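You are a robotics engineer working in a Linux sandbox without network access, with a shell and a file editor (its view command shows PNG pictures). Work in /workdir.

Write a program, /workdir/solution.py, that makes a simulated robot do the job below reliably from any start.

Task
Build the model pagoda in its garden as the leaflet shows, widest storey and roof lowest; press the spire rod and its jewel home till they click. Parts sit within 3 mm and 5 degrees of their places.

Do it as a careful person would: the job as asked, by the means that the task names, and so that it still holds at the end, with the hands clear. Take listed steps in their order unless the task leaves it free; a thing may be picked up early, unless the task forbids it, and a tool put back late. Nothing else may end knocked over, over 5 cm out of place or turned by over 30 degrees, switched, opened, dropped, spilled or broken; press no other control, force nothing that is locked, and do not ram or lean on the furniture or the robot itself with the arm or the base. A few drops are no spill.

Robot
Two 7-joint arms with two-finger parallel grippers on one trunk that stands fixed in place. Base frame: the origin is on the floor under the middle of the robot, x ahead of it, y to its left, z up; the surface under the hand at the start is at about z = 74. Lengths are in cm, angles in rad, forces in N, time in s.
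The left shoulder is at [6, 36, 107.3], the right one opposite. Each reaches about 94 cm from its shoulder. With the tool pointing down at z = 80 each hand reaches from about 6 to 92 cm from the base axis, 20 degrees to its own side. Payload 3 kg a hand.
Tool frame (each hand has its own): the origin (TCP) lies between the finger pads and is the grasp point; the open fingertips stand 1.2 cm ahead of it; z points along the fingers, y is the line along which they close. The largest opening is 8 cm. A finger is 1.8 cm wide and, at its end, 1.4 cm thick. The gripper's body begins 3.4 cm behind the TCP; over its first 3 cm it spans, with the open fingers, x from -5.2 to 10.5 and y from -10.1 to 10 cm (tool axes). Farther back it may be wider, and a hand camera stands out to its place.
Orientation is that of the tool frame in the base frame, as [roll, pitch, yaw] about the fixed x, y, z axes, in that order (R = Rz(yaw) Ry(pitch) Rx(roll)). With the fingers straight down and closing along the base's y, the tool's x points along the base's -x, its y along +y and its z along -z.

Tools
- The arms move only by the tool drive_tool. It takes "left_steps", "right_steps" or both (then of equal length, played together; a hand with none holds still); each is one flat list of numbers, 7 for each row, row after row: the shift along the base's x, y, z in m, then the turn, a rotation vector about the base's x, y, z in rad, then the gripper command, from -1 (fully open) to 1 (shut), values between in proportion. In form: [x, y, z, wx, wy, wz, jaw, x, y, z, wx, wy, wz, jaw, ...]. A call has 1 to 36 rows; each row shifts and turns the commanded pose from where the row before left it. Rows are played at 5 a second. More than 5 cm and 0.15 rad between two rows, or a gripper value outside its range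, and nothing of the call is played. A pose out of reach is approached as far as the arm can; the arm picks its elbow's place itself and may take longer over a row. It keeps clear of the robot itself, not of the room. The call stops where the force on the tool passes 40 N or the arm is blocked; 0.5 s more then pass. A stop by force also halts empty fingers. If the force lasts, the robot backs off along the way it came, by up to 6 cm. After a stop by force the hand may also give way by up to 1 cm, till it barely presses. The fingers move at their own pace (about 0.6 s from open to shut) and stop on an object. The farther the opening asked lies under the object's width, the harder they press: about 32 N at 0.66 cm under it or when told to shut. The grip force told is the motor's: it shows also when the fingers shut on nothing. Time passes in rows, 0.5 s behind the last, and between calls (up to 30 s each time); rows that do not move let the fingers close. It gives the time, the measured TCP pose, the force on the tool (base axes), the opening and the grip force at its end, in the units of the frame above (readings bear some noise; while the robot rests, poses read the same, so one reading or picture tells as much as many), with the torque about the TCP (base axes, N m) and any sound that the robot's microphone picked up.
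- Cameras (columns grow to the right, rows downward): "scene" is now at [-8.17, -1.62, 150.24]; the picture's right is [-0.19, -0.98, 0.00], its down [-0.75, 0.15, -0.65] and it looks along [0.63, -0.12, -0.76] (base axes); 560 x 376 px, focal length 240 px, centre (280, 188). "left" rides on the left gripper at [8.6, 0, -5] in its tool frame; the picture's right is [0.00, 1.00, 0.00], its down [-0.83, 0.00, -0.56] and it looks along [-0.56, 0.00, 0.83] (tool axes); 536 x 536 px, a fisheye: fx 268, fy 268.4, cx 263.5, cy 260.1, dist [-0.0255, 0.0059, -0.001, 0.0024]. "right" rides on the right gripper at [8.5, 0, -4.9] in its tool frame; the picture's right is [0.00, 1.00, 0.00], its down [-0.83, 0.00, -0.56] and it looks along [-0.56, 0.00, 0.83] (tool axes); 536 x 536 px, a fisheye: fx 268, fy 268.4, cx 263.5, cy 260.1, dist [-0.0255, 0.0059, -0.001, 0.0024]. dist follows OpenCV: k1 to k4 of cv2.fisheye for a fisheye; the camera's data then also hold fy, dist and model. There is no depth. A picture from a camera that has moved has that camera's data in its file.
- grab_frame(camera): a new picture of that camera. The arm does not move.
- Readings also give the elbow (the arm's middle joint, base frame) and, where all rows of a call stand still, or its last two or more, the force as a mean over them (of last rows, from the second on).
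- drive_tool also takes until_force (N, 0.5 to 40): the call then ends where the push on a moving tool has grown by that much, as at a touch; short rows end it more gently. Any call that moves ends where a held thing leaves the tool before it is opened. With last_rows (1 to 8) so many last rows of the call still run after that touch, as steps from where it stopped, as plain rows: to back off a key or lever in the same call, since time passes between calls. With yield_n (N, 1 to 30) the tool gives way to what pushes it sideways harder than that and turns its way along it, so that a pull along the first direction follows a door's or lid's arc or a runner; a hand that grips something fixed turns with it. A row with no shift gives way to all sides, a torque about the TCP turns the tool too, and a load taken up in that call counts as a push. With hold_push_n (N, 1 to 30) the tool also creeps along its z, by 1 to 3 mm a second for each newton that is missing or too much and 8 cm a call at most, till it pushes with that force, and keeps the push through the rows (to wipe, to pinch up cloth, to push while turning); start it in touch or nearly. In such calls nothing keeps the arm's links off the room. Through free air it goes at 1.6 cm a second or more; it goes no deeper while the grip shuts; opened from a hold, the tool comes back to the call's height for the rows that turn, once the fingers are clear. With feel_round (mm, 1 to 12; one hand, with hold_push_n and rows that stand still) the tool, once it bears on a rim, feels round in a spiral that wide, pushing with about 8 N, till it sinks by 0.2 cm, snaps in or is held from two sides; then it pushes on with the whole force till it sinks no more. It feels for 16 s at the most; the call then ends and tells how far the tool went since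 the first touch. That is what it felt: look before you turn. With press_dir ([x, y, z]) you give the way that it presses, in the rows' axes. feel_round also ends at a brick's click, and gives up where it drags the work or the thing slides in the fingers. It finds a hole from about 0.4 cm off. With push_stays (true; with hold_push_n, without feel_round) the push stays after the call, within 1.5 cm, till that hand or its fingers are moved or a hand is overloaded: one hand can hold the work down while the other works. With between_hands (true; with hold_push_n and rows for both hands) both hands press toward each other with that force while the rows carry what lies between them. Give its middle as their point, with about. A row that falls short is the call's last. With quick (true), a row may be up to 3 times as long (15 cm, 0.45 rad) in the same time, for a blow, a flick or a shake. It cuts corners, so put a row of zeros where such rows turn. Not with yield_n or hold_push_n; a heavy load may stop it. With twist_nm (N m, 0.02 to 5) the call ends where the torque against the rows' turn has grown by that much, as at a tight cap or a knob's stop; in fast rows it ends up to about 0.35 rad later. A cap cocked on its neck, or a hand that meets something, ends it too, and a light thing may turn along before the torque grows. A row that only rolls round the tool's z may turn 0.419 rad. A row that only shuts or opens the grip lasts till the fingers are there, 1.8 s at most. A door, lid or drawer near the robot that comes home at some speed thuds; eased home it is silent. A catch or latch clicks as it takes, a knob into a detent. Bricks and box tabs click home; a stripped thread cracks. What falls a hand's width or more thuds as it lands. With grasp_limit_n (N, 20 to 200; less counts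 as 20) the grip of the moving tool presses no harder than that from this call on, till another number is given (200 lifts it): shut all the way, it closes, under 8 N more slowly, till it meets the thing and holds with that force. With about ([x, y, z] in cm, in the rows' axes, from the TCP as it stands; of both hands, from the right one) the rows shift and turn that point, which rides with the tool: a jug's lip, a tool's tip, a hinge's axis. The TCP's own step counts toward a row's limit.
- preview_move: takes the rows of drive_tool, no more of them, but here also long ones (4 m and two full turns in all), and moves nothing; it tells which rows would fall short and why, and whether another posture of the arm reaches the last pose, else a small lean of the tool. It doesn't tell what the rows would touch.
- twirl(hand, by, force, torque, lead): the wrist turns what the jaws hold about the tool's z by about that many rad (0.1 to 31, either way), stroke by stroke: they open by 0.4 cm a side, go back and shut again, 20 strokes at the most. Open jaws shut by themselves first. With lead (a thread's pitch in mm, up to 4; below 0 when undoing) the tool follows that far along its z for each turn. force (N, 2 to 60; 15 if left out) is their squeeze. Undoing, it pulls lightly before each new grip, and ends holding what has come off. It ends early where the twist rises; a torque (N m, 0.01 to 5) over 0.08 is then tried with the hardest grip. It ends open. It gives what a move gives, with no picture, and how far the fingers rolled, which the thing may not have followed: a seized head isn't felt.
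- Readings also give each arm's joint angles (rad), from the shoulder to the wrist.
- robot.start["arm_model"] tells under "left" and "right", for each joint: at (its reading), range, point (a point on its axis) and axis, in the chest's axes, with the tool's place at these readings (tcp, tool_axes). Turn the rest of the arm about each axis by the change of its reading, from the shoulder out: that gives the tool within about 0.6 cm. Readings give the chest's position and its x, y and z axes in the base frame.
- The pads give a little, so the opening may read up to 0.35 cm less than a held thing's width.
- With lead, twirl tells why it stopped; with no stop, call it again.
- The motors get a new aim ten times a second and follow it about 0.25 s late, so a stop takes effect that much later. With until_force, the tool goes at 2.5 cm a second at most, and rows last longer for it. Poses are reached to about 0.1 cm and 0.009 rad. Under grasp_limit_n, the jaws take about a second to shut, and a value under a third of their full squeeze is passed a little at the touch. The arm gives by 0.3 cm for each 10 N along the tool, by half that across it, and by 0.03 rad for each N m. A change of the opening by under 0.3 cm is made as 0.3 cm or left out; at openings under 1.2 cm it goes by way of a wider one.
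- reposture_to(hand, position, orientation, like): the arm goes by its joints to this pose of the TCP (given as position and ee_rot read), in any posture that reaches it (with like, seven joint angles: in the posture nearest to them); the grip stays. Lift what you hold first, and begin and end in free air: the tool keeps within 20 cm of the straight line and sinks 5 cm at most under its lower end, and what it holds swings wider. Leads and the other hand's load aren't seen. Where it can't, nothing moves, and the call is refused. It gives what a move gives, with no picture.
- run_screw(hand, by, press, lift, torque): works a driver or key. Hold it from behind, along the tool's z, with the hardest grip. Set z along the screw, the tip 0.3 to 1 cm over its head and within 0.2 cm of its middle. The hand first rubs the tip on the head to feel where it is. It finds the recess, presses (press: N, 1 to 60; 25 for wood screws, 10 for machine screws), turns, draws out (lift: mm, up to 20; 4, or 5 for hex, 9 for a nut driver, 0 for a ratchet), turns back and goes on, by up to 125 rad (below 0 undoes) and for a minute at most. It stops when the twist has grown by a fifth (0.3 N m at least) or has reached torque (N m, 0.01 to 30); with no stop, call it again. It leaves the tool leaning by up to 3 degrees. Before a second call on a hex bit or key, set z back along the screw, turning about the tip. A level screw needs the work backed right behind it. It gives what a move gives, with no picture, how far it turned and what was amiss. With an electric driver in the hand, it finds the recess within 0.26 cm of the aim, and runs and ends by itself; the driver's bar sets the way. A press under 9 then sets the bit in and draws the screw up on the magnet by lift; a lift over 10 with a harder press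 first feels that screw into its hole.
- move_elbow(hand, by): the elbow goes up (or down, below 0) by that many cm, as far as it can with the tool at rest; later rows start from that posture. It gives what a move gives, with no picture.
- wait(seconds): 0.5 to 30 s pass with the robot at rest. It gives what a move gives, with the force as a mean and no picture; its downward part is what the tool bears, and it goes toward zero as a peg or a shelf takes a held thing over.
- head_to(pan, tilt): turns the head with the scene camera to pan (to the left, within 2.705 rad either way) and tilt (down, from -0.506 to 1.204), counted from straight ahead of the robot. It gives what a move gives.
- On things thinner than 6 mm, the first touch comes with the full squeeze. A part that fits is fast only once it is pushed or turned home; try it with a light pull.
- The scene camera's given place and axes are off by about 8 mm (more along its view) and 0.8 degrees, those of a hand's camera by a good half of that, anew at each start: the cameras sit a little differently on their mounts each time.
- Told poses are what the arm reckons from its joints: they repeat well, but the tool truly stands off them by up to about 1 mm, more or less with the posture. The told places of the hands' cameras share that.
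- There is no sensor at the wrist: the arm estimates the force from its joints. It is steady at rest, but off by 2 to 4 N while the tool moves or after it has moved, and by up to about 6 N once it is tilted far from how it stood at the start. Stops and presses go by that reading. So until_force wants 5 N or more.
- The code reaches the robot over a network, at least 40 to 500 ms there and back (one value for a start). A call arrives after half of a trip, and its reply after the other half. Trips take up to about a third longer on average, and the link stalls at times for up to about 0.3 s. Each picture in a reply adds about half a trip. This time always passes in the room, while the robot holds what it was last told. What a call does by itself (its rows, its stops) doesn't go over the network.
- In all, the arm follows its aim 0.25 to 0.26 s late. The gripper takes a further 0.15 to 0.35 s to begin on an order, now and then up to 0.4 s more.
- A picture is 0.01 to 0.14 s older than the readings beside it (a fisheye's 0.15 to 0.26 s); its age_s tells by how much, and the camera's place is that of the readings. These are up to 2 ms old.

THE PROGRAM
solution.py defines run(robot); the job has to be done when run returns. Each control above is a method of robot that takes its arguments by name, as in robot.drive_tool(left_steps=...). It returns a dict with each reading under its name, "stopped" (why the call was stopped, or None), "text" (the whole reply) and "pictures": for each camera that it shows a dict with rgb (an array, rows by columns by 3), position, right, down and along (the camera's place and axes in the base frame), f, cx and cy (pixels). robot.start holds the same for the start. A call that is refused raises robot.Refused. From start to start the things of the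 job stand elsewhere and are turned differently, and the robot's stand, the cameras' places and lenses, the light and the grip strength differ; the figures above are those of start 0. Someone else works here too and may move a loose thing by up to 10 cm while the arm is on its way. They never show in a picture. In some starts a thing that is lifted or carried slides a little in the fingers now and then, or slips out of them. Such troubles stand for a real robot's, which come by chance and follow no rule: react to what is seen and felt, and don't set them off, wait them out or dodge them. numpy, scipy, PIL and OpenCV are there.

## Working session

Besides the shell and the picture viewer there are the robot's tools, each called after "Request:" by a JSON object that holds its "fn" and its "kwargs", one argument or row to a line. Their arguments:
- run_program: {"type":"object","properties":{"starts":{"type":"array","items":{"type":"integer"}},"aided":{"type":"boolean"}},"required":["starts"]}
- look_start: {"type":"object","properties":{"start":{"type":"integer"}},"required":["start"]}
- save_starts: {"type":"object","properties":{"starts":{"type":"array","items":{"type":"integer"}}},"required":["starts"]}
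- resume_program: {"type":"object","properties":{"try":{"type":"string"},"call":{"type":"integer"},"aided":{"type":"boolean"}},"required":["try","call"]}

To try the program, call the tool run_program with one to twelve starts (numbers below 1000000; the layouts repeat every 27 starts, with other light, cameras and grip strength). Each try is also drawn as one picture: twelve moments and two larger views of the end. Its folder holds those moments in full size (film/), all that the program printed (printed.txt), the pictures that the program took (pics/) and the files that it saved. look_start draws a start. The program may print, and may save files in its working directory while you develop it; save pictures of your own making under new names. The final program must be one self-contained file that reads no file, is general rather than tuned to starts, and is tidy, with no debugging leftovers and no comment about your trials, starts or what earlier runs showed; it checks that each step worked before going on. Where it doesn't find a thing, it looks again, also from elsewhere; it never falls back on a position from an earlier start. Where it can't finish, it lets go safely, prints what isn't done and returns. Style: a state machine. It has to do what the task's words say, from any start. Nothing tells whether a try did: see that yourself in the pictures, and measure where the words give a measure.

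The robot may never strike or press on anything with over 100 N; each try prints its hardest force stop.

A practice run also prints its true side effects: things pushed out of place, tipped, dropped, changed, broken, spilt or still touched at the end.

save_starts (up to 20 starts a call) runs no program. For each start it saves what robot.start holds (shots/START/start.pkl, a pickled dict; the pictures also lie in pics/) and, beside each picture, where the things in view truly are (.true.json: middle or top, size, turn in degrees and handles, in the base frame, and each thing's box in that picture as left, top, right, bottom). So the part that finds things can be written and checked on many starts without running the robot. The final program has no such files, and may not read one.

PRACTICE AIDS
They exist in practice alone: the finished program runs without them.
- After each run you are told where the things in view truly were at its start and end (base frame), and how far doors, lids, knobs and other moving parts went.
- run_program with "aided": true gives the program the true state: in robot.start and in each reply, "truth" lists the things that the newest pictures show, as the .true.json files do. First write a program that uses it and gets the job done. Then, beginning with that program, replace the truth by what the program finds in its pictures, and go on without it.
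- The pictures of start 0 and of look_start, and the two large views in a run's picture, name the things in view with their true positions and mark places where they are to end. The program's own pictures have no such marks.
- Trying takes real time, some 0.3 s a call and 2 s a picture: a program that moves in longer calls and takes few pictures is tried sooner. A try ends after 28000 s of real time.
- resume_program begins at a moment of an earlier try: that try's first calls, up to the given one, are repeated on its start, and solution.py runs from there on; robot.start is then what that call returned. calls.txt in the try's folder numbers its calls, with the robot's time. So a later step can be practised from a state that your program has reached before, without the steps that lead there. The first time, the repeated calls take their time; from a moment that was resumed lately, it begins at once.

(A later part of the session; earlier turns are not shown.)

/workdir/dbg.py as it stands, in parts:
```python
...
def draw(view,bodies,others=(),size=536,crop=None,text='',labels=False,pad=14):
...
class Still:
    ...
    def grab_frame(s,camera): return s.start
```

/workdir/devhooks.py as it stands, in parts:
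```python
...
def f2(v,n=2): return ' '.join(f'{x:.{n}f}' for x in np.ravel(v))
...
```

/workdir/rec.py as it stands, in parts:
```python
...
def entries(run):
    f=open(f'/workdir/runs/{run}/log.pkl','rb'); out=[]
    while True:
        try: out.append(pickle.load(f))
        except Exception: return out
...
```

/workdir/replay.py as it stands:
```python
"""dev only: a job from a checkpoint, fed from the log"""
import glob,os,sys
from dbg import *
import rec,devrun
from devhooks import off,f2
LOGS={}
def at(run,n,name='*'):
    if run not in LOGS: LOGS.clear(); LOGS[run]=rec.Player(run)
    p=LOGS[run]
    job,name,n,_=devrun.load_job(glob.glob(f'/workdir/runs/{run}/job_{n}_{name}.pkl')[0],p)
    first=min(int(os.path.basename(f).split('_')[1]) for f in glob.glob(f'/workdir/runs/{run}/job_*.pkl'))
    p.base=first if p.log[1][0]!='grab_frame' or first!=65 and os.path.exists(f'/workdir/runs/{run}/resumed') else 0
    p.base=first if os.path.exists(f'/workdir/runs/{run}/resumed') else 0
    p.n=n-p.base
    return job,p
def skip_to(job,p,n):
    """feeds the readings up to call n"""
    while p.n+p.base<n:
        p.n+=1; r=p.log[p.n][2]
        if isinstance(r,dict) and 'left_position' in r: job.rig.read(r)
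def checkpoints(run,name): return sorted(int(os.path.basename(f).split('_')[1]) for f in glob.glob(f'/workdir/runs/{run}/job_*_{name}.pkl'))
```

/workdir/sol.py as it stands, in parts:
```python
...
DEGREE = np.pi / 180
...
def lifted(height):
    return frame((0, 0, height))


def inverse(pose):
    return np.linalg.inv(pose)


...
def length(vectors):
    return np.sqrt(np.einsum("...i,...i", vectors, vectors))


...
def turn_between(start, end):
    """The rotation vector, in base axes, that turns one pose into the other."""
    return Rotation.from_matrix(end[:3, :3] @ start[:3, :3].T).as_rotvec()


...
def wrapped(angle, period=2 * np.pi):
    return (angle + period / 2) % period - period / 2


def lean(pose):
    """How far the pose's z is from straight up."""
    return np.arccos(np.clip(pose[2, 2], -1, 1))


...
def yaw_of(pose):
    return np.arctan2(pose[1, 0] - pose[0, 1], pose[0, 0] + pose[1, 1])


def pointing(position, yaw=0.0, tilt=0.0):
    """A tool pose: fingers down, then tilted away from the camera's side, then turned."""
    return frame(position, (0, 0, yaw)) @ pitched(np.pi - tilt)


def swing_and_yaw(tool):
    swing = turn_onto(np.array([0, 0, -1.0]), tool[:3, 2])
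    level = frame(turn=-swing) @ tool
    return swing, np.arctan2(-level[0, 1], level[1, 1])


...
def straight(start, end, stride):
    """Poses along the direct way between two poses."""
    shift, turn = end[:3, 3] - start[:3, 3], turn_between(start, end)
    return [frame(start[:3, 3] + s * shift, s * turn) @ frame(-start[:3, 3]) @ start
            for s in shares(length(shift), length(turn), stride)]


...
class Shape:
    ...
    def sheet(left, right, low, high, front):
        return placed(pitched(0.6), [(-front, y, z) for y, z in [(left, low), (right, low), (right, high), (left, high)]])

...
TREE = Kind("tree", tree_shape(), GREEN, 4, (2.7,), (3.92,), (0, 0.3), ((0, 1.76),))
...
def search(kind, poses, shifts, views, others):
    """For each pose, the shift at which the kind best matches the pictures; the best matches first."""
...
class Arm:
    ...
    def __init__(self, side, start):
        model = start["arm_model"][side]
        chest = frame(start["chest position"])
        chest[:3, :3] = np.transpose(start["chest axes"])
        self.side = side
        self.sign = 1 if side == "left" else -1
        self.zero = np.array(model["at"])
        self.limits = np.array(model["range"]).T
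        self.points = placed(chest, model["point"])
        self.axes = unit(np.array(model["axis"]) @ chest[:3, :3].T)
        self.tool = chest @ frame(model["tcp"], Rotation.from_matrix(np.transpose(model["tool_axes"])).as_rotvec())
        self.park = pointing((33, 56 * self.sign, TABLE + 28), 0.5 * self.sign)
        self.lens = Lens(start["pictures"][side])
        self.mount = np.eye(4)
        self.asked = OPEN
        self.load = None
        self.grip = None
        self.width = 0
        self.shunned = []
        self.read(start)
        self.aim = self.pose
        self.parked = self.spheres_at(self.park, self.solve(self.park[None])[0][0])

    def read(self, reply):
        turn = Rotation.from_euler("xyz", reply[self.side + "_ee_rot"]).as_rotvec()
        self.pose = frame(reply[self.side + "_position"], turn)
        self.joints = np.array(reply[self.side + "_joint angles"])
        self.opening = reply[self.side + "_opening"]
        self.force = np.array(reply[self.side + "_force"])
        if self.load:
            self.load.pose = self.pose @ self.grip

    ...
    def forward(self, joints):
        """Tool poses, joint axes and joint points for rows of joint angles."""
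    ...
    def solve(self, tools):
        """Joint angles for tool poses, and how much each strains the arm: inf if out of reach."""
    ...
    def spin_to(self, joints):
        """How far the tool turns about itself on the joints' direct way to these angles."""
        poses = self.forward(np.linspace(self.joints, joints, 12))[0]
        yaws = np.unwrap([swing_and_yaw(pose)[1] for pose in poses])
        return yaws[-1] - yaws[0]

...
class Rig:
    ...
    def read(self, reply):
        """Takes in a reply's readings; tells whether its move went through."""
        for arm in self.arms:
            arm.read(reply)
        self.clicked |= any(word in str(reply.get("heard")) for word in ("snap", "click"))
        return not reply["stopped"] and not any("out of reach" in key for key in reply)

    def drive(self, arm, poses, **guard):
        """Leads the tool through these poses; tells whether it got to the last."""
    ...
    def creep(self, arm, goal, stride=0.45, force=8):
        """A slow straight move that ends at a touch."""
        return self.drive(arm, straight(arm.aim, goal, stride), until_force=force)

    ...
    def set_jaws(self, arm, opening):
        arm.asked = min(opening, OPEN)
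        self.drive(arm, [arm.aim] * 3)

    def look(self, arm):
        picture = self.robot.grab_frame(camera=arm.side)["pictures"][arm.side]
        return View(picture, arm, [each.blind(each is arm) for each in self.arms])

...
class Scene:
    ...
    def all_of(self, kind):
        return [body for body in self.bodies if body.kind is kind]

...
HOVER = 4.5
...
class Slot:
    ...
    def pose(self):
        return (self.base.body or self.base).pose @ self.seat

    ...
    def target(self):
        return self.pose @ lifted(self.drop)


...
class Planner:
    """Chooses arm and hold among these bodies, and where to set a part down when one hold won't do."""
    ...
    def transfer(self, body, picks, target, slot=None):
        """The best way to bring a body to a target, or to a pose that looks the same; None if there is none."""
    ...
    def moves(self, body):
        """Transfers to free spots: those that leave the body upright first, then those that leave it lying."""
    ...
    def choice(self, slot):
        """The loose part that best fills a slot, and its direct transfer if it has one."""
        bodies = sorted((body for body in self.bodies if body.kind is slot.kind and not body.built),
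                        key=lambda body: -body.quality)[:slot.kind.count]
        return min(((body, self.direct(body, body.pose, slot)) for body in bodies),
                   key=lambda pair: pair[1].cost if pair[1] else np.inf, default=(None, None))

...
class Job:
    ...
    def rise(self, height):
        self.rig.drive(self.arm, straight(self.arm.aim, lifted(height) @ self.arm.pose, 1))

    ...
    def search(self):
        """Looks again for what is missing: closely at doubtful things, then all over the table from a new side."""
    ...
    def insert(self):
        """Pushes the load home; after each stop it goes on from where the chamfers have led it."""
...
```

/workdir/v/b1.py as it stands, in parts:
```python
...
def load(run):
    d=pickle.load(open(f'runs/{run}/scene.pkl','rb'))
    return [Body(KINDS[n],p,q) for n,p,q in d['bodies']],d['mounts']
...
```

View /workdir/v/a.png

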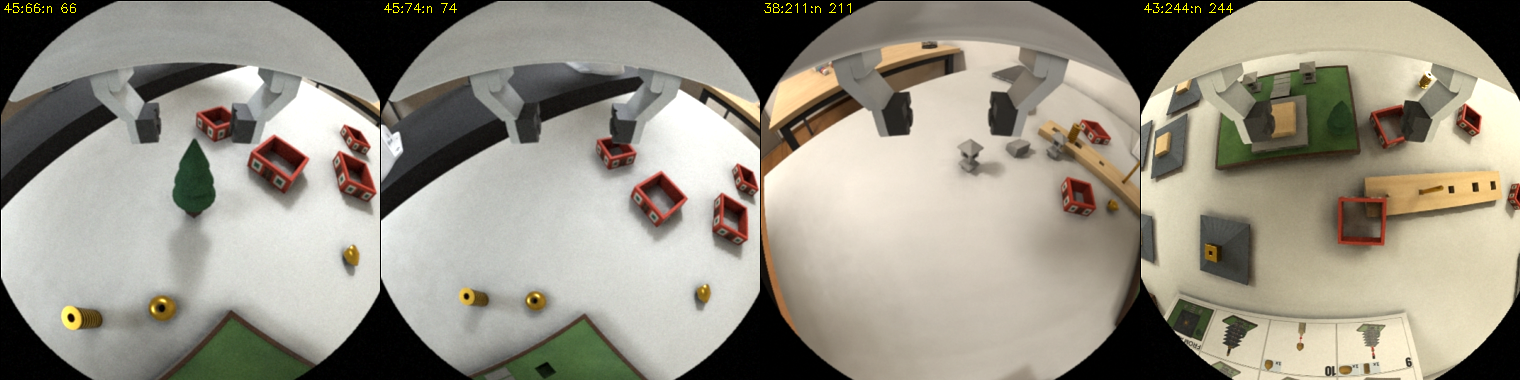

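```bash
cd /workdir && cat > exp1.py <<'EOF'
import devrun,dbg
from sol import *
def make(under=None,limit=None):
  def hook(job,name):
    arm,tr,rig=job.arm,job.transfer,job.rig; robot=rig.robot
    o=tr.body.pose@tr.hold
    rig.drive(arm,straight(arm.aim,lifted(HOVER)@o,1)); rig.creep(arm,o)
    arm.asked=0 if under is None else tr.width-under
    rig.drive(arm,[arm.aim]*3,**({'grasp_limit_n':limit} if limit else {}))
    print('grip',arm.opening,robot.last[arm.side+'_finger_force'])
    ims=[]
    for k in range(2):
        job.rise(HOVER); r=robot.last; print(r['t'],arm.opening,r[arm.side+'_finger_force'],r.get('heard'),str(r['stopped'])[:70])
        if r['stopped']: break
    for k in range(8):
        v=rig.look(arm); ims.append(dbg.draw(v,[],(),380,None,str(robot.last.get('t'))))
    dbg.sheet(ims,'/workdir/v/a.png',4)
    raise SystemExit
  return hook
def main(robot,**kw):
    try: devrun.main(robot,resume='/workdir/runs/023_start45/job_66_grasp.pkl',hook=make(**kw))
    except SystemExit: pass
EOF
cat > solution.py <<'EOF'
import sys; sys.path.insert(0,'/workdir')
import exp1
def run(robot): exp1.main(robot)
EOF
```

```text
(no output)
```

Request:
{"fn": "resume_program", "kwargs": {
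  "try": "023_start45",
  "call": 66
}}

```text
start 45: the program ran to its end; ended at 139 s after 13 calls; force stops 0; side effects: pg tree is still touched; picture: runs/024_start45/film.png
truly, at the start (base frame, cm): widest pagoda storey middle [57.8, 13.7, 75.1], turned -156.0 degrees; widest pagoda roof middle [46.8, -56.3, 75.4], turned -28.0 degrees; wide pagoda storey middle [47.7, 6.4, 75.1], turned 175.0 degrees; wide pagoda roof middle [70.4, -41.7, 75.4], turned -86.0 degrees; middling pagoda storey middle [57.3, 25.8, 75.1], turned -148.0 degrees; middling pagoda roof middle [46.0, -39.3, 75.4], turned -1.0 degrees; narrow pagoda storey middle [38.3, 7.3, 75.1], turned 163.0 degrees; narrow pagoda roof middle [62.2, -56.3, 75.4], turned 84.0 degrees; narrowest pagoda storey middle [86.5, 15.8, 75.1], turned -143.0 degrees; narrowest pagoda roof middle [81.5, -22.6, 76.0], turned -171.0 degrees; model lantern middle [83.7, -3.3, 76.3], turned 33.0 degrees; model lantern middle [81.4, -10.1, 76.3], turned 85.0 degrees; model tree middle [44.4, -4.4, 78.1], turned 177.0 degrees; model stair middle [68.6, 17.9, 75.0], turned -117.0 degrees; spire dome middle [48.3, -12.3, 74.6], turned 88.0 degrees; ring stack middle [45.2, -17.4, 75.7], turned -121.0 degrees
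truly, at the end (base frame, cm): widest pagoda storey middle [57.8, 13.7, 75.1], turned -156.0 degrees; widest pagoda roof middle [46.8, -56.3, 75.4], turned -28.0 degrees; wide pagoda storey middle [47.7, 6.4, 75.1], turned 175.0 degrees; wide pagoda roof middle [70.4, -41.7, 75.4], turned -86.0 degrees; middling pagoda storey middle [57.3, 25.8, 75.1], turned -148.0 degrees; middling pagoda roof middle [46.0, -39.3, 75.4], turned -1.0 degrees; narrow pagoda storey middle [38.3, 7.3, 75.1], turned 163.0 degrees; narrow pagoda roof middle [62.2, -56.3, 75.4], turned 84.0 degrees; narrowest pagoda roof middle [81.5, -22.6, 76.0], turned -171.0 degrees; model lantern middle [83.7, -3.3, 76.3], turned 33.0 degrees; model lantern middle [81.4, -10.1, 76.3], turned 85.0 degrees; model tree middle [44.1, -4.3, 87.1], turned 178.0 degrees; model stair middle [68.6, 17.9, 75.0], turned -117.0 degrees; spire dome middle [48.3, -12.3, 74.6], turned 88.0 degrees; ring stack middle [45.2, -17.4, 75.7], turned -121.0 degrees; spire rod middle [73.9, -5.9, 77.8], turned -89.0 degrees
grip 2.57 29.8
136.0 2.61 29.6 None None
138.0 2.57 30.2 None None
```

View /workdir/v/a.png

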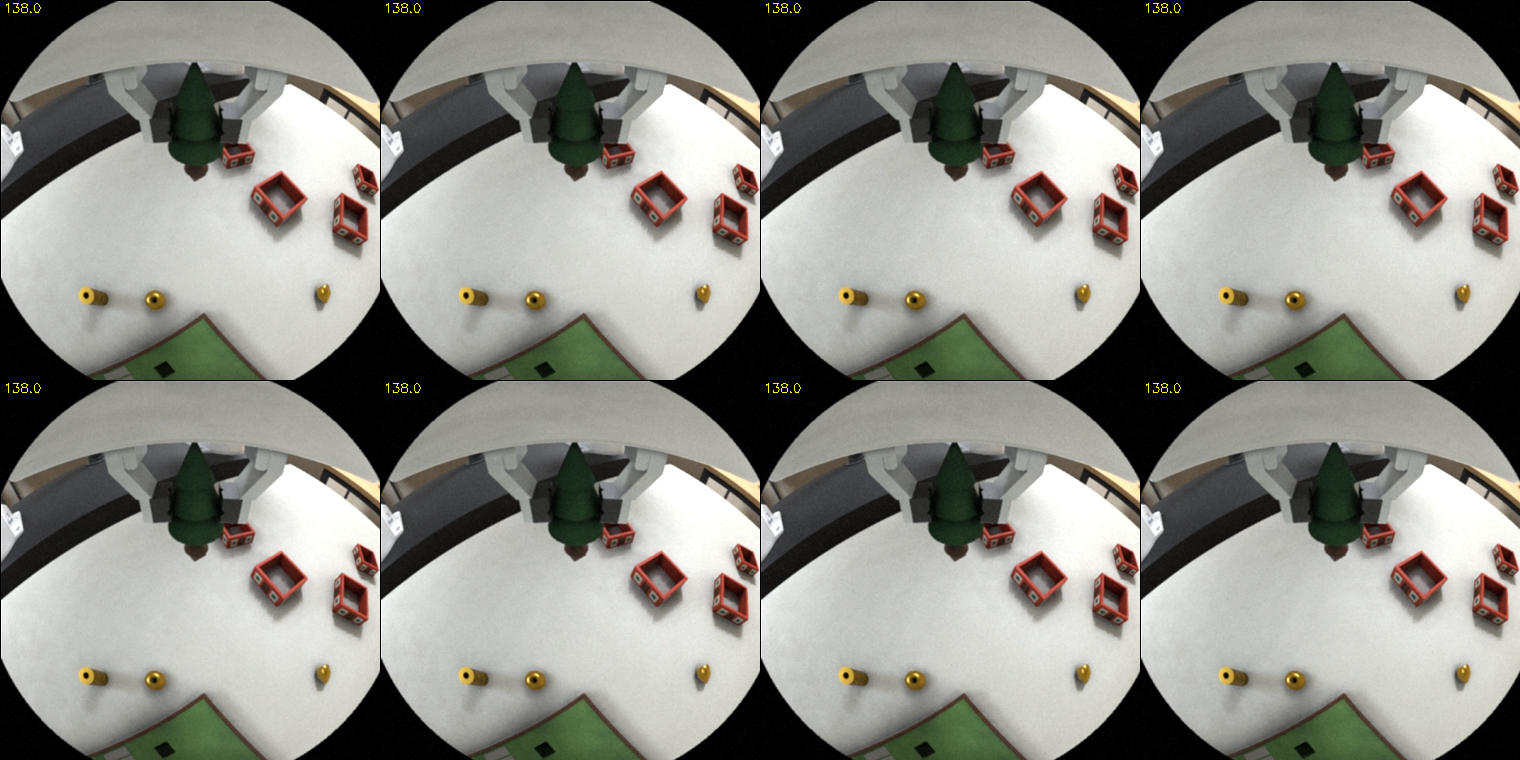

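```bash
cd /workdir && cat > solution.py <<'EOF'
import cv2,numpy as np
def run(robot):
    ims=[]
    print(robot.start['t'],robot.start['left_opening'])
    for cam in ['left','scene','left','left']:
        p=robot.grab_frame(camera=cam)['pictures'][cam]; ims.append(cv2.resize(p['rgb'][::-1,::-1,::-1] if cam=='left' else p['rgb'][:,100:476,::-1],(380,380)))
    r=robot.wait(seconds=1); print(r['t'],r.get('heard'))
    cv2.imwrite('/workdir/v/a.png',np.hstack(ims))
EOF
```

```text
(no output)
```

Request:
{"fn": "resume_program", "kwargs": {
  "try": "023_start45",
  "call": 70
}}

```text
start 45: the program ran to its end; ended at 138 s after 5 calls; force stops 0; side effects: pg tree is still touched; picture: runs/025_start45/film.png
truly, at the start (base frame, cm): widest pagoda storey middle [57.8, 13.7, 75.1], turned -156.0 degrees; widest pagoda roof middle [46.8, -56.3, 75.4], turned -28.0 degrees; wide pagoda storey middle [47.7, 6.4, 75.1], turned 175.0 degrees; wide pagoda roof middle [70.4, -41.7, 75.4], turned -86.0 degrees; middling pagoda storey middle [57.3, 25.8, 75.1], turned -148.0 degrees; middling pagoda roof middle [46.0, -39.3, 75.4], turned -1.0 degrees; narrow pagoda storey middle [38.3, 7.3, 75.1], turned 163.0 degrees; narrow pagoda roof middle [62.2, -56.3, 75.4], turned 84.0 degrees; narrowest pagoda storey middle [86.5, 15.8, 75.1], turned -143.0 degrees; narrowest pagoda roof middle [81.5, -22.6, 76.0], turned -171.0 degrees; model lantern middle [83.7, -3.3, 76.3], turned 33.0 degrees; model lantern middle [81.4, -10.1, 76.3], turned 85.0 degrees; model tree middle [44.4, -4.4, 78.1], turned 177.0 degrees; model stair middle [68.6, 17.9, 75.0], turned -117.0 degrees; spire dome middle [48.3, -12.3, 74.6], turned 88.0 degrees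; ring stack middle [45.2, -17.4, 75.7], turned -121.0 degrees
truly, at the end (base frame, cm): widest pagoda storey middle [57.8, 13.7, 75.1], turned -156.0 degrees; widest pagoda roof middle [46.8, -56.3, 75.4], turned -28.0 degrees; wide pagoda storey middle [47.7, 6.4, 75.1], turned 175.0 degrees; wide pagoda roof middle [70.4, -41.7, 75.4], turned -86.0 degrees; middling pagoda storey middle [57.3, 25.8, 75.1], turned -148.0 degrees; middling pagoda roof middle [46.0, -39.3, 75.4], turned -1.0 degrees; narrow pagoda storey middle [38.3, 7.3, 75.1], turned 163.0 degrees; narrow pagoda roof middle [62.2, -56.3, 75.4], turned 84.0 degrees; narrowest pagoda roof middle [81.5, -22.6, 76.0], turned -171.0 degrees; model lantern middle [83.7, -3.3, 76.3], turned 33.0 degrees; model lantern middle [81.4, -10.1, 76.3], turned 85.0 degrees; model tree middle [44.3, -4.5, 82.7], turned 177.0 degrees; spire dome middle [48.3, -12.3, 74.6], turned 88.0 degrees; ring stack middle [45.2, -17.4, 75.7], turned -121.0 degrees; spire rod middle [73.9, -5.9, 77.8], turned -89.0 degrees; spire jewel middle [60.3, 1.8, 74.8], turned -28.0 degrees
136.5 2.57
138.4 None
```

View /workdir/v/a.png

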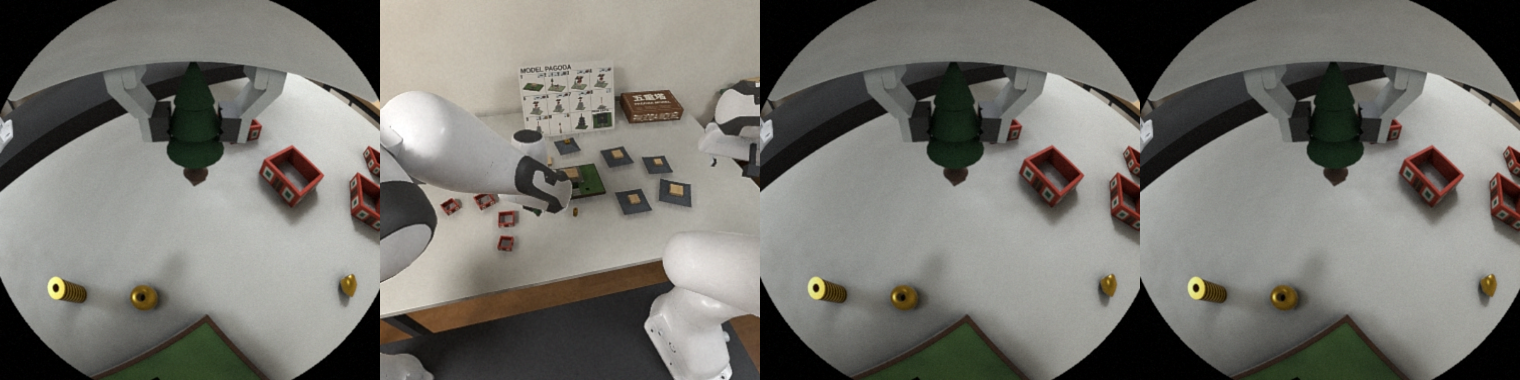

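```bash
cd /workdir && cat rec.py && cat > exp1.py <<'EOF'
import devrun,dbg,pickle
from sol import *
from devhooks import f2
N=[0]
def truth(job):
    r=job.rig.robot.grab_frame(camera=job.arm.side)
    return [(t.get('middle'),t.get('turn',t.get('turned'))) if 'middle' in t else t for t in r['truth'] if 'tree' in str(t)]
def hook(job,name):
    sc=job.scene
    if name=='choose':
        if N[0]>=6: raise SystemExit
        trees=sc.all_of(TREE)
        if trees and lean(trees[0].pose)>0.5:
            job.slot=job.slots[0]; job.slot.tries=0
            job.transfer=next(Planner(job.rig.arms,sc.bodies).moves(trees[0])); return job.approach
        if not trees and job.slots[0].tries>2: raise SystemExit
    if name=='carry' and job.transfer.slot:
        N[0]+=1; arm=job.arm
        print('held',job.rig.robot.n+1,truth(job),f2(arm.load.middle,1),round(yaw_of(arm.load.pose)/DEGREE))
        job.rig.set_jaws(arm,4.5); h=job.rig.robot.wait(seconds=2).get('heard')
        print('   fell',truth(job),h)
        job.slots[0].tries=0
        return job.recover
def main(robot,**kw):
    try: devrun.main(robot,resume='/workdir/runs/023_start45/job_66_grasp.pkl',hook=hook)
    except SystemExit: pass
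EOF
cat > solution.py <<'EOF'
import sys; sys.path.insert(0,'/workdir')
import exp1
def run(robot): exp1.main(robot)
EOF
python3 -c "
import json;d=json.load(open('shots/0/pics/000_scene.true.json'));print(str(d)[:400])"
```

```text
"""dev only: records the robot's replies, and plays them back"""
import pickle,copy,cv2,glob,re,numpy as np
class Recorder:
    def __init__(s,robot):
        s.robot=robot; s.start=robot.start; s.Refused=robot.Refused; s.f=open('log.pkl','wb'); pickle.dump(('start',{},robot.start),s.f); s.n=0; s.last=robot.start; s.truth=robot.start.get('truth')
    def __getattr__(s,name):
        def call(**kw):
            try: r=getattr(s.robot,name)(**kw)
            except s.Refused as e:
                pickle.dump((name,kw,e.args),s.f); s.f.flush(); raise
            s.n+=1; q=dict(r)
            if 't' in r: s.last=r
            if r.get('pictures'): q['pictures']={k:{**v,'rgb':cv2.imencode('.png',v['rgb'],[cv2.IMWRITE_PNG_COMPRESSION,1])[1]} for k,v in r['pictures'].items()}; s.truth=r.get('truth')
            pickle.dump((name,kw,q),s.f); s.f.flush(); return r
        return call
def entries(run):
    f=open(f'/workdir/runs/{run}/log.pkl','rb'); out=[]
    while True:
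        try: out.append(pickle.load(f))
        except Exception: return out
def decoded(r):
    r=dict(r)
    if r.get('pictures'): r['pictures']={k:{**v,'rgb':v['rgb'] if v['rgb'].ndim==3 else cv2.imdecode(v['rgb'],1)} for k,v in r['pictures'].items()}
    return r
class End(BaseException): pass
class Player:
    class Refused(Exception): pass
    def __init__(s,run,stop=10**9): s.log=entries(run); s.start=s.last=s.log[0][2]; s.n=0; s.stop=stop; s.truth=None
    def __getattr__(s,name):
        def call(**kw):
            s.n+=1
            if s.n>=min(len(s.log),s.stop): raise End('end of log')
            n,k,r=s.log[s.n]
            if n!=name: raise End(f'call {s.n}: {name} instead of {n}')
            if isinstance(r,tuple): raise s.Refused(*r)
            if 't' in r: s.last=r
            if r.get('pictures'): s.truth=r.get('truth')
            return decoded(r)
        return call
def views(run):
    import sol
    p=Player(run); rig=sol.Rig(p); out=[]
    for i,(n,k,r) in enumerate(p.log):
        if n=='grab_frame' and k['camera']!='scene':
            p.n=i-1; v=rig.look(rig.arms[k['camera']=='left']); v.call=i; v.truth=r.get('truth'); out.append(v)
        elif isinstance(r,dict) and 'left_position' in r: rig.read(r)
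    return rig,out
{'time_s': 0.0, 'things': [{'name': 'widest pagoda storey', 'centre': [38.0, -6.1, 75.1], 'size': [5.8, 5.8, 2.2], 'yaw': -60.0, 'tilt': 0, 'foot_top_z': [74.0, 76.2], 'box': [258, 211, 280, 233]}, {'name': 'widest pagoda roof', 'centre': [54.4, -52.7, 75.4], 'size': [11.4, 11.4, 2.9], 'yaw': 132.0, 'tilt': 0, 'foot_top_z': [74.0, 76.9], 'box': [353, 158, 389, 186]}, {'name': 'wide pagoda storey',
```

Request:
{"fn": "resume_program", "kwargs": {
  "try": "023_start45",
  "call": 66,
  "aided": true
}}

```text
start 45: the program ran to its end; ended at 196 s after 46 calls; force stops 0; side effects: none; picture: runs/026_start45/film.png
truly, at the start (base frame, cm): widest pagoda storey middle [57.8, 13.7, 75.1], turned -156.0 degrees; widest pagoda roof middle [46.8, -56.3, 75.4], turned -28.0 degrees; wide pagoda storey middle [47.7, 6.4, 75.1], turned 175.0 degrees; wide pagoda roof middle [70.4, -41.7, 75.4], turned -86.0 degrees; middling pagoda storey middle [57.3, 25.8, 75.1], turned -148.0 degrees; middling pagoda roof middle [46.0, -39.3, 75.4], turned -1.0 degrees; narrow pagoda storey middle [38.3, 7.3, 75.1], turned 163.0 degrees; narrow pagoda roof middle [62.2, -56.3, 75.4], turned 84.0 degrees; narrowest pagoda storey middle [86.5, 15.8, 75.1], turned -143.0 degrees; narrowest pagoda roof middle [81.5, -22.6, 76.0], turned -171.0 degrees; model lantern middle [83.7, -3.3, 76.3], turned 33.0 degrees; model lantern middle [81.4, -10.1, 76.3], turned 85.0 degrees; model tree middle [44.4, -4.4, 78.1], turned 177.0 degrees; model stair middle [68.6, 17.9, 75.0], turned -117.0 degrees; spire dome middle [48.3, -12.3, 74.6], turned 88.0 degrees; ring stack middle [45.2, -17.4, 75.7], turned -121.0 degrees
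truly, at the end (base frame, cm): widest pagoda storey middle [57.8, 13.7, 75.1], turned -156.0 degrees; widest pagoda roof middle [46.8, -56.3, 75.4], turned -28.0 degrees; wide pagoda storey middle [48.2, 7.1, 75.1], turned 168.0 degrees; wide pagoda roof middle [70.4, -41.7, 75.4], turned -86.0 degrees; middling pagoda storey middle [57.3, 25.8, 75.1], turned -148.0 degrees; middling pagoda roof middle [46.0, -39.3, 75.4], turned -1.0 degrees; narrow pagoda storey middle [38.3, 7.3, 75.1], turned 163.0 degrees; narrow pagoda roof middle [62.2, -56.3, 75.4], turned 84.0 degrees; narrowest pagoda storey middle [86.5, 15.8, 75.1], turned -143.0 degrees; narrowest pagoda roof middle [81.5, -22.6, 76.0], turned -171.0 degrees; model lantern middle [83.7, -3.3, 76.3], turned 33.0 degrees; model lantern middle [81.4, -10.1, 76.3], turned 85.0 degrees; model tree middle [44.7, 3.5, 75.5], turned -128.0 degrees; model stair middle [68.6, 17.9, 75.0], turned -117.0 degrees; spire dome middle [48.3, -12.3, 74.6], turned 88.0 degrees; ring stack middle [45.2, -17.4, 75.7], turned -121.0 degrees
held 71 [{'name': 'model tree', 'centre': [44.4, -4.5, 82.7], 'size': [3.4, 3.4, 8.3], 'yaw': 177.0, 'tilt': 1, 'foot_top_z': [78.4, 86.9]}] 44.3 -4.4 82.7 98
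   fell [{'name': 'model tree', 'centre': [44.4, -4.3, 78.2], 'size': [3.4, 3.4, 8.3], 'yaw': 177.0, 'tilt': 1, 'foot_top_z': [74.0, 82.3]}] None
held 86 [{'name': 'model tree', 'centre': [44.4, -4.4, 82.7], 'size': [3.4, 3.4, 8.3], 'yaw': 177.0, 'tilt': 0, 'foot_top_z': [78.5, 86.8]}] 44.4 -4.4 82.8 0
   fell [{'name': 'model tree', 'centre': [44.4, -4.4, 78.2], 'size': [3.4, 3.4, 8.3], 'yaw': 177.0, 'tilt': 0, 'foot_top_z': [74.0, 82.3]}] None
held 100 [{'name': 'model tree', 'centre': [44.4, -4.4, 82.7], 'size': [3.4, 3.4, 8.3], 'yaw': 177.0, 'tilt': 0, 'foot_top_z': [78.5, 86.8]}] 44.4 -4.4 82.7 -2
   fell [{'name': 'model tree', 'centre': [44.7, 3.5, 75.5], 'size': [3.4, 3.4, 8.3], 'yaw': -128.0, 'tilt': 101, 'foot_top_z': [72.5, 78.5]}] None
CRASH Traceback (most recent call last):
  File "/workdir/devrun.py", line 41, in main
    try: state=(hook and hook(job,name)) or state()
                         ~~~~^^^^^^^^^^
  File "/workdir/exp1.py", line 15, in hook
    job.transfer=next(Planner(job.rig.arms,sc.bodies).moves(trees[0])); return job.approach
                 ~~~~^^^^^^^^^^^^^^^^^^^^^^^^^^^^^^^^^^^^^^^^^^^^^^^^^
StopIteration

built 0 tries 000000000000000000 cpu 7 real 75
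```

```bash
cd /workdir && export PYTHONPATH=$PYTHONPATH:. && cat > v/drops.py <<'EOF'
import glob,re,sys,rec,numpy as np
from devhooks import f2
for d in sorted(glob.glob('runs/0*')):
    if d[5:8]<sys.argv[1]: continue
    try: L=open(d+'/trace.txt').read().split('\n')
    except: continue
    log=None
    for i,l in enumerate(L):
        m=re.match(r'\[(\d+)\].* recover',l)
        if not m: continue
        prev=[x for x in L[:i] if '===' in x]
        if not prev: continue
        prev=prev[-1].split('=== ')[1].replace('VIA ',''); kind=re.match(r'(.*?) [lr] c',prev).group(1); side='left' if ' l c' in prev else 'right'
        nxt=[x for x in L[i:] if '===' in x and kind in x]
        log=log or rec.entries(d[5:]); n=int(m.group(1))
        ev=[(k,log[k]) for k in range(max(1,n-3),min(n+1,len(log))) if log[k][0]=='drive_tool' and 'left the tool' in str(log[k][2]['stopped'])]
        if not ev: continue
        k,(name,kw,r)=ev[0]
        print(d[5:],kind,re.search(r' t(\d+)/',prev).group(1),'from',prev.split(' at ')[1],'stop',f2(r[side+'_position'],0),re.search(r'row (\d+)',r['stopped']).group(1),'/',len(kw[side+'_steps'])//7,r.get('heard'),'->',nxt[0].split(' at ')[1] if nxt else None)
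EOF
python3 v/drops.py 015
```

```text
021_start1 dome 0 from 56.0 2.5 74.6 stop 56 2 89 4 / 29 None -> 57.0 1.1 74.6
021_start2 middling storey 0 from 70.8 24.4 75.1 stop 69 16 89 8 / 24 thud -> 73.0 23.0 75.0
021_start7 middling storey 0 from 72.1 23.4 75.0 stop 72 23 89 5 / 25 thud -> 72.1 23.6 75.1
021_start7 narrow storey 0 from 45.6 11.5 75.0 stop 46 11 91 6 / 21 thud -> 45.8 11.4 75.1
021_start7 narrow roof 0 from 76.2 -56.5 75.4 stop 76 -56 94 7 / 26 thud -> 76.3 -56.6 75.4
021_start7 narrowest roof 0 from 80.4 -23.7 76.0 stop 80 -24 95 6 / 21 thud -> 80.4 -23.3 76.0
022_start27 jewel 0 from 74.8 -23.1 74.8 stop 53 -35 80 21 / 25 None -> 30.2 -42.5 74.8
022_start27 middling roof 0 from 39.5 -27.3 75.4 stop 48 -23 90 13 / 31 thud -> 43.4 -25.5 75.4
022_start27 narrow roof 0 from 73.5 -50.5 75.4 stop 73 -50 94 7 / 36 thud -> 73.5 -50.4 75.4
022_start32 stair 0 from 55.7 14.7 75.0 stop 56 15 81 6 / 7 None -> None
022_start35 ring stack 0 from 72.8 29.8 77.2 stop 67 9 105 26 / 36 thud -> 68.1 9.1 74.8
022_start35 ring stack 15 from 68.1 9.1 74.8 stop 68 9 80 6 / 7 None -> 69.4 9.5 74.8
023_start38 tree 0 from 45.8 11.6 78.1 stop 47 10 84 14 / 21 None -> None
023_start40 narrow roof 0 from 65.3 -58.1 75.4 stop 64 -39 94 14 / 26 thud -> 64.2 -42.8 75.4
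023_start43 jewel 0 from 75.6 -15.7 74.8 stop 76 -16 80 6 / 7 None -> 77.1 -17.0 74.8
023_start43 widest storey 30 from 88.1 7.9 75.1 stop 70 -8 87 13 / 23 thud -> None
023_start45 tree 0 from 44.4 -4.2 78.2 stop 44 -4 84 7 / 7 None -> None
023_start46 narrowest roof 8 from 76.6 -16.2 76.0 stop 77 -16 83 7 / 7 None -> 78.6 -16.9 76.0
023_start46 jewel 0 from 50.3 16.7 74.8 stop 50 16 110 14 / 36 thud -> 49.9 16.4 75.1
```

```bash
cd /workdir && export PYTHONPATH=$PYTHONPATH:. && grep -h -B1 -A1 "take_back" runs/023_start4[46]/trace.txt | grep "travel failed" | cut -c1-200; cat > v/e10.py <<'EOF'
from replay import *
for run,ns in ('023_start44',[655]),('023_start46',[254,693,709,724]):
  for n in ns:
    c=[c for c in checkpoints(run,'carry') if c<n][-1]
    job,p=at(run,c,'carry'); arm=job.arm
    print('==',run,c,arm.side,f2(arm.pose[:3,3],0),'joints',f2(arm.joints),'limits7',f2(arm.limits[:,6]))
    for k in range(c+1,n+1):
        name,kw,r=p.log[k]
        if name=='preview_move': print(k,name,list(kw)[0],len(list(kw.values())[0])//7,r['text'][:420] if isinstance(r,dict) else r)
        else: print(k,name,list(kw)[0],str(r.get('stopped'))[:100])
    slot=job.transfer.slot; goal=job.transfer.target@inverse(arm.grip); goal=lifted(slot.depth-slot.drop+FAR)@goal
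    j,s=arm.solve(goal[None]); print('goal',f2(goal[:3,3],0),f2(j),s,'spin',arm.spin_to(j[0]))
EOF
python3 v/e10.py
```

```text
   [654] travel failed left calls 1 63 -9 103 
   [253] travel failed left calls 0 62 -15 81 
   [692] travel failed left calls 1 62 -15 104 
   [708] travel failed left calls 1 62 -15 104 
   [723] travel failed left calls 1 62 -15 104 
   [739] travel failed left calls 1 62 -15 104 
   [755] travel failed left calls 1 62 -15 104 
== 023_start44 653 left 83 10 80 joints 0.24 1.22 0.17 0.85 -0.16 0.95 -0.16 limits7 -3.65 2.08
654 preview_move left_steps 11 left hand would fall short: row 4, 5, 6, 7, 8, 9, 10, 11 (row 4: the arm is stretched; short by 0.5 cm and 0.035 rad; another posture of the arm reaches the last pose)
655 drive_tool left_steps None
goal 63 -9 103 0.27 1.05 0.22 0.91 1.11 1.82 1.13 [0.01] spin 1.3060325001380788
== 023_start46 253 left 64 27 80 joints 0.23 0.58 -0.09 1.99 0.27 0.67 0.75 limits7 -3.65 2.08
254 drive_tool left_steps None
goal 62 -15 81 0.51 1.15 0.46 0.98 -0.56 1.21 -0.58 [inf] spin -2.3736987386696944
== 023_start46 691 left 78 16 81 joints 2.83 -1.26 -2.16 1.20 -1.02 1.17 0.79 limits7 -3.65 2.08
692 preview_move left_steps 12 left hand would fall short: row 7, 8, 9, 10, 11, 12 (row 7: joint 1 at its end (1 is at the shoulder); short by 4.8 cm and 0.454 rad; another posture of the arm reaches the last pose)
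693 drive_tool left_steps None
goal 62 -15 104 0.71 0.76 0.05 1.00 -0.03 1.37 -2.40 [0.] spin -3.2565449142300666
== 023_start46 707 left 78 16 81 joints 2.76 -1.43 -1.92 1.16 -1.28 1.31 -2.31 limits7 -3.65 2.08
708 preview_move left_steps 11 left hand would fall short: row 6, 7, 8, 9, 10, 11 (row 6: joint 1 at its end (1 is at the shoulder); short by 3.7 cm and 0.297 rad; another posture of the arm reaches the last pose)
709 drive_tool left_steps None
goal 62 -15 104 0.71 0.74 0.05 1.04 -0.03 1.36 0.75 [0.] spin 3.0174675147612766
== 023_start46 722 left 78 16 81 joints 2.76 -1.43 -1.92 1.16 -1.28 1.31 -2.31 limits7 -3.65 2.08
723 preview_move left_steps 9 left hand would fall short: row 5, 6, 7, 8, 9 (row 5: joint 1 at its end (1 is at the shoulder); short by 0.9 cm and 0.035 rad; another posture of the arm reaches the last pose)
724 drive_tool left_steps None
goal 62 -15 104 0.70 0.74 0.06 1.05 -0.04 1.36 -0.30 [0.] spin 1.9718587122093278
```

```bash
cd /workdir && export PYTHONPATH=$PYTHONPATH:. && cat > v/e11.py <<'EOF'
from replay import *
import re
for d in sorted(glob.glob('runs/02[23]*')):
    log=rec.entries(d[5:]); out=[]
    for side in 'left','right':
        J=np.array([r[side+'_joint angles'] for n,k,r in log if isinstance(r,dict) and side+'_joint angles' in r])
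        out.append(f'{side[0]} j1 {J[:,0].min():.1f}..{J[:,0].max():.1f} j2min {J[:,1].min():.1f} j3 {J[:,2].min():.1f}..{J[:,2].max():.1f} j5 {J[:,4].min():.1f}..{J[:,4].max():.1f}')
    why=[re.search(r'\(row \d+: (.*?);.*?short by (\S+)',r['text']).groups() for n,k,r in log if n=='preview_move' and isinstance(r,dict) and 'would fall' in r['text']]
    print(d[5:],' | '.join(out),[(a[:9].replace('the arm i','stretch').replace('joint ','j'),float(b)) for a,b in why][:7])
log=rec.entries('023_start46'); last=None
for i,(n,k,r) in enumerate(log[:692]):
    if n=='drive_tool' and 'left_steps' in k and i>480:
        j=np.array(r['left_joint angles'])
        if last is None or abs(j-last).max()>0.3: print(i,f2(r['left_position'],0),f2(j),f2(r['left_elbow'],0))
        last=j
print(log[0][2]['arm_model']['left']['range'])
EOF
python3 v/e11.py
```

```text
022_start27 l j1 -2.7..0.5 j2min -0.6 j3 -0.3..2.2 j5 -1.6..0.2 | r j1 -0.4..2.1 j2min -1.3 j3 -2.0..0.6 j5 -0.6..1.1 []
022_start30 l j1 -2.7..0.7 j2min -0.9 j3 -0.4..2.3 j5 -1.6..1.4 | r j1 -0.8..2.3 j2min -1.3 j3 -2.0..0.9 j5 -0.9..1.0 []
022_start31 l j1 -2.6..0.5 j2min -1.4 j3 -0.3..2.9 j5 -0.8..1.3 | r j1 -0.5..1.9 j2min -0.8 j3 -1.8..0.5 j5 -0.6..1.1 []
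022_start32 l j1 -0.8..2.9 j2min -1.5 j3 -2.3..0.9 j5 -1.5..0.3 | r j1 -0.4..2.8 j2min -1.2 j3 -2.8..0.4 j5 -1.3..1.1 [('j1 a', 0.7), ('j1, ', 0.3), ('j1 a', 0.5)]
022_start33 l j1 -2.5..0.7 j2min -1.4 j3 -0.4..2.5 j5 -0.4..1.2 | r j1 -0.7..0.1 j2min -0.6 j3 -0.2..0.4 j5 -0.3..0.5 []
022_start35 l j1 -1.1..0.8 j2min -0.7 j3 -0.3..0.9 j5 -1.0..1.0 | r j1 -0.5..2.2 j2min -1.1 j3 -2.0..0.8 j5 -1.7..1.7 []
022_start36 l j1 -2.7..0.7 j2min -1.4 j3 -0.3..2.5 j5 -1.0..1.9 | r j1 -1.0..1.0 j2min -0.7 j3 -0.4..1.3 j5 -0.9..1.1 []
022_start37 l j1 -1.2..2.9 j2min -1.4 j3 -2.1..1.2 j5 -1.4..0.5 | r j1 -1.1..1.1 j2min -0.7 j3 -0.7..0.7 j5 -0.5..0.5 []
023_start38 l j1 -2.7..2.5 j2min -1.2 j3 -2.5..2.7 j5 -0.9..1.4 | r j1 -1.0..0.4 j2min -0.8 j3 -0.7..0.5 j5 -0.5..0.5 []
023_start39 l j1 -2.2..2.9 j2min -1.2 j3 -2.0..2.2 j5 -1.0..1.8 | r j1 -2.7..0.5 j2min -1.3 j3 -0.3..2.5 j5 -1.7..0.9 []
023_start40 l j1 -1.0..1.3 j2min -0.8 j3 -0.9..0.9 j5 -0.9..1.1 | r j1 -0.2..2.2 j2min -1.4 j3 -2.1..0.3 j5 -1.9..1.3 []
023_start41 l j1 -1.2..0.3 j2min -0.7 j3 -0.2..1.2 j5 -1.1..0.9 | r j1 -0.4..2.8 j2min -1.4 j3 -2.3..0.7 j5 -1.3..1.2 []
023_start42 l j1 -2.5..0.7 j2min -1.5 j3 -0.3..2.3 j5 -1.1..1.0 | r j1 -1.2..0.6 j2min -0.7 j3 -0.3..1.1 j5 -1.1..0.9 []
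023_start43 l j1 -1.0..2.9 j2min -1.4 j3 -2.5..1.2 j5 -1.4..0.8 | r j1 -0.4..2.8 j2min -1.1 j3 -2.9..0.6 j5 -1.3..1.2 [('j1, ', 0.3), ('j1 a', 0.8)]
023_start44 l j1 -1.4..0.7 j2min -0.8 j3 -0.3..1.1 j5 -1.3..1.4 | r j1 -1.2..1.9 j2min -0.7 j3 -1.7..1.4 j5 -0.8..1.2 [('stretch', 0.5)]
023_start45 l j1 -2.3..2.9 j2min -1.4 j3 -2.3..2.7 j5 -1.4..1.0 | r j1 -0.3..2.9 j2min -1.3 j3 -2.7..0.5 j5 -1.4..0.6 [('j1 a', 4.3), ('j1 a', 2.6), ('j1 a', 0.5), ('j1 a', 1.3)]
023_start46 l j1 -0.8..2.9 j2min -1.5 j3 -2.3..0.9 j5 -1.3..1.1 | r j1 -1.0..1.5 j2min -0.7 j3 -1.2..0.8 j5 -1.1..1.9 [('j1 a', 4.8), ('j1 a', 3.7), ('j1 a', 0.9), ('j1 a', 5.4), ('j1 a', 4.4)]
023_start47 l j1 -2.7..0.8 j2min -0.6 j3 -0.3..2.2 j5 -1.2..1.4 | r j1 -1.0..1.5 j2min -0.7 j3 -1.0..0.8 j5 -0.7..2.0 []
023_start48 l j1 -1.3..0.8 j2min -0.8 j3 -0.5..0.8 j5 -0.9..1.3 | r j1 -2.8..0.3 j2min -1.5 j3 -0.3..2.7 j5 -0.6..1.6 []
023_start49 l j1 -2.7..0.6 j2min -1.2 j3 -0.3..2.2 j5 -1.5..0.9 | r j1 -0.6..2.3 j2min -0.9 j3 -2.5..0.5 j5 -0.7..1.2 []
481 63 -15 90 0.68 0.88 0.09 1.19 -0.10 1.07 0.78 28 17 121
501 33 56 102 -0.15 -0.69 -0.49 2.79 -0.36 1.01 0.15 -9 38 136
512 65 -4 95 0.72 0.64 -0.35 1.58 1.13 1.13 -2.01 27 22 128
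532 33 56 102 -0.12 -0.69 -0.53 2.77 -0.39 1.02 0.17 -9 38 136
536 51 4 80 0.71 0.48 -0.09 2.21 0.09 0.46 -0.29 23 22 132
543 62 -15 94 0.85 0.83 -0.17 1.17 0.14 1.16 0.67 26 15 123
564 33 56 102 0.11 -0.80 -0.74 2.76 -0.57 1.10 0.32 -12 44 134
586 63 0 99 2.49 -0.85 -1.90 1.99 -0.14 0.50 -1.14 31 45 126
609 33 56 102 0.09 -0.79 -0.72 2.76 -0.55 1.09 0.31 -11 43 134
613 74 4 83 0.68 0.97 -0.34 1.25 0.34 0.98 -1.29 32 19 119
620 62 -15 101 1.07 0.86 -0.59 1.05 0.45 1.35 0.56 24 13 123
648 33 56 102 0.41 -1.07 -0.98 2.72 -0.84 1.33 0.55 -15 52 127
659 62 2 105 2.30 -1.41 -1.58 1.99 -0.82 0.65 -0.74 33 54 112
682 33 56 102 0.41 -1.06 -0.97 2.72 -0.83 1.33 0.55 -14 52 127
686 78 16 81 2.85 -1.22 -2.23 1.22 -0.96 1.14 0.65 38 39 113
[[-2.86234, 2.86234], [-1.72788, 1.72788], [-2.86234, 2.86234], [0.10472, 3.03687], [-2.86234, 2.86234], [-0.57596, 3.12414], [-3.64774, 2.07694]]
```

```bash
cd /workdir && export PYTHONPATH=$PYTHONPATH:. && cat > v/e10.py <<'EOF'
from replay import *
job,p=at('023_start46',253,'carry'); arm=job.arm
slot=job.transfer.slot; g=job.transfer.target@inverse(arm.grip)
G=np.array([lifted(h)@g for h in np.arange(0,5,0.5)])
j,s=arm.solve(G); P=arm.forward(j)[0]
for a,b,c,d in zip(j,s,P,G): print(f2(a),round(b,2),f2(c[:3,3]-d[:3,3]),f2(turn_between(c,d),3))
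print(swing_and_yaw(g))
EOF
python3 v/e10.py
```

```text
0.55 1.18 0.38 0.97 -0.49 1.16 -0.62 0.0 0.00 0.00 0.00 -0.000 -0.000 0.000
0.54 1.17 0.39 0.98 -0.50 1.17 -0.62 0.0 -0.00 -0.00 -0.00 -0.000 -0.000 -0.000
0.53 1.16 0.40 0.98 -0.51 1.17 -0.62 0.0 0.00 -0.00 0.00 0.000 0.000 0.000
0.52 1.16 0.42 0.98 -0.52 1.18 -0.61 0.0 -0.00 -0.00 0.00 0.000 0.000 0.000
0.51 1.15 0.44 0.99 -0.54 1.19 -0.60 0.0 -0.00 0.00 0.00 0.000 0.000 0.000
1.04 1.16 -0.51 1.00 0.40 1.17 -0.96 0.0 0.00 -0.00 0.00 0.000 0.000 -0.000
1.02 1.14 -0.48 1.01 0.37 1.17 -0.95 0.0 -0.00 -0.00 0.00 -0.000 -0.000 -0.000
1.01 1.13 -0.45 1.01 0.34 1.17 -0.94 0.0 -0.00 0.00 0.00 0.000 0.000 -0.000
1.00 1.11 -0.44 1.01 0.32 1.17 -0.93 0.0 0.00 0.00 -0.00 -0.000 -0.000 0.000
0.99 1.10 -0.42 1.02 0.30 1.18 -0.93 0.0 0.00 -0.00 0.00 -0.000 0.000 -0.000
(array([0.13, 0.  , 0.  ]), np.float64(-1.5687892451090515))
```

```bash
cd /workdir && export PYTHONPATH=$PYTHONPATH:. && cat > v/e12.py <<'EOF'
from replay import *
job,p=at('023_start46',253,'carry'); arm=job.arm
rng=np.random.default_rng(0)
T=np.array([pointing((rng.uniform(30,90),rng.uniform(-35,60),rng.uniform(76,110)),rng.uniform(-3.2,3.2),rng.choice([0,0,1,1,1])*rng.uniform(-.8,1.6)) for i in range(3000)])
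def solve(self,tools,d1,d2,n1,n2,cap,g=0.4):
        offset = tools[:, :2, 3] - 15 * tools[:, :2, 2] - self.points[0, :2]
        bearing = np.arctan2(offset[:, 1], offset[:, 0])
        joints = np.tile([0, 0.4, 0, 1.8, 0, 1.0, 0], (len(tools), 1))
        joints[:, 0] = bearing
        joints[:, 6] = bearing - np.arctan2(-tools[:, 0, 1], tools[:, 1, 1])
        for step in range(n1+n2):
            poses, axes, points = self.forward(joints)
            twist = np.cross(poses[:, :3, :3], tools[:, :3, :3], axis=1).sum(2) / 2
            error = np.c_[(tools[:, :3, 3] - poses[:, :3, 3]) / 30, twist]
            slope = np.concatenate([np.cross(axes, poses[:, None, :3, 3] - points) / 30, axes], 2)
            settle = -joints * [0, 0, g, 0, 0.1, 0, 0] * (step < n1)
            wanted = error - np.einsum("nij,ni->nj", slope, settle)
            pull = np.linalg.solve(slope.transpose(0, 2, 1) @ slope + (d1 if step < n1 else d2) * np.eye(6), wanted[..., None])
            change = (slope @ pull)[..., 0] + settle
            joints += change / np.maximum(1, abs(change).max(1) / cap)[:, None]
            joints[:, :6] = joints[:, :6].clip(*self.limits[:, :6])
        middle = self.limits[:, 6].mean()
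        joints[:, 6] = middle + wrapped(joints[:, 6] - middle)
        low, high = np.array([[-2.5, -1.0, -1.0, 0.55, -2.2, -0.4, self.limits[0, 6] + 0.1],
                              [2.5, 1.9, 1.0, 2.92, 2.2, 2.6, self.limits[1, 6] - 0.1]])
        spare = np.minimum(joints - low, high - joints)
        return joints,(length(error) < 0.004) & (spare.min(1) > 0)
R={}
for a in (0.004,0.0005,14,12,0.5),(0.02,0.0005,14,8,0.5),(0.02,0.001,14,8,0.4),(0.05,0.001,14,8,0.5),(0.05,0.001,12,6,0.5),(0.1,0.002,12,8,0.5):
    t=time.time(); R[a]=solve(arm,T,*a); print(a,R[a][1].sum(),np.percentile(abs(R[a][0][R[a][1],2]),[50,90,99]),f'{time.time()-t:.2f}')
U=np.any([r[1] for r in R.values()],0); print(U.sum())
EOF
python3 v/e12.py
```

```text
(0.004, 0.0005, 14, 12, 0.5) 1569 [0.05 0.24 0.85] 0.26
(0.02, 0.0005, 14, 8, 0.5) 1580 [0.05 0.24 0.86] 0.21
(0.02, 0.001, 14, 8, 0.4) 1584 [0.05 0.28 0.83] 0.20
(0.05, 0.001, 14, 8, 0.5) 1589 [0.05 0.23 0.85] 0.20
(0.05, 0.001, 12, 6, 0.5) 1583 [0.07 0.29 0.86] 0.17
(0.1, 0.002, 12, 8, 0.5) 1593 [0.06 0.3  0.86] 0.19
1632
```

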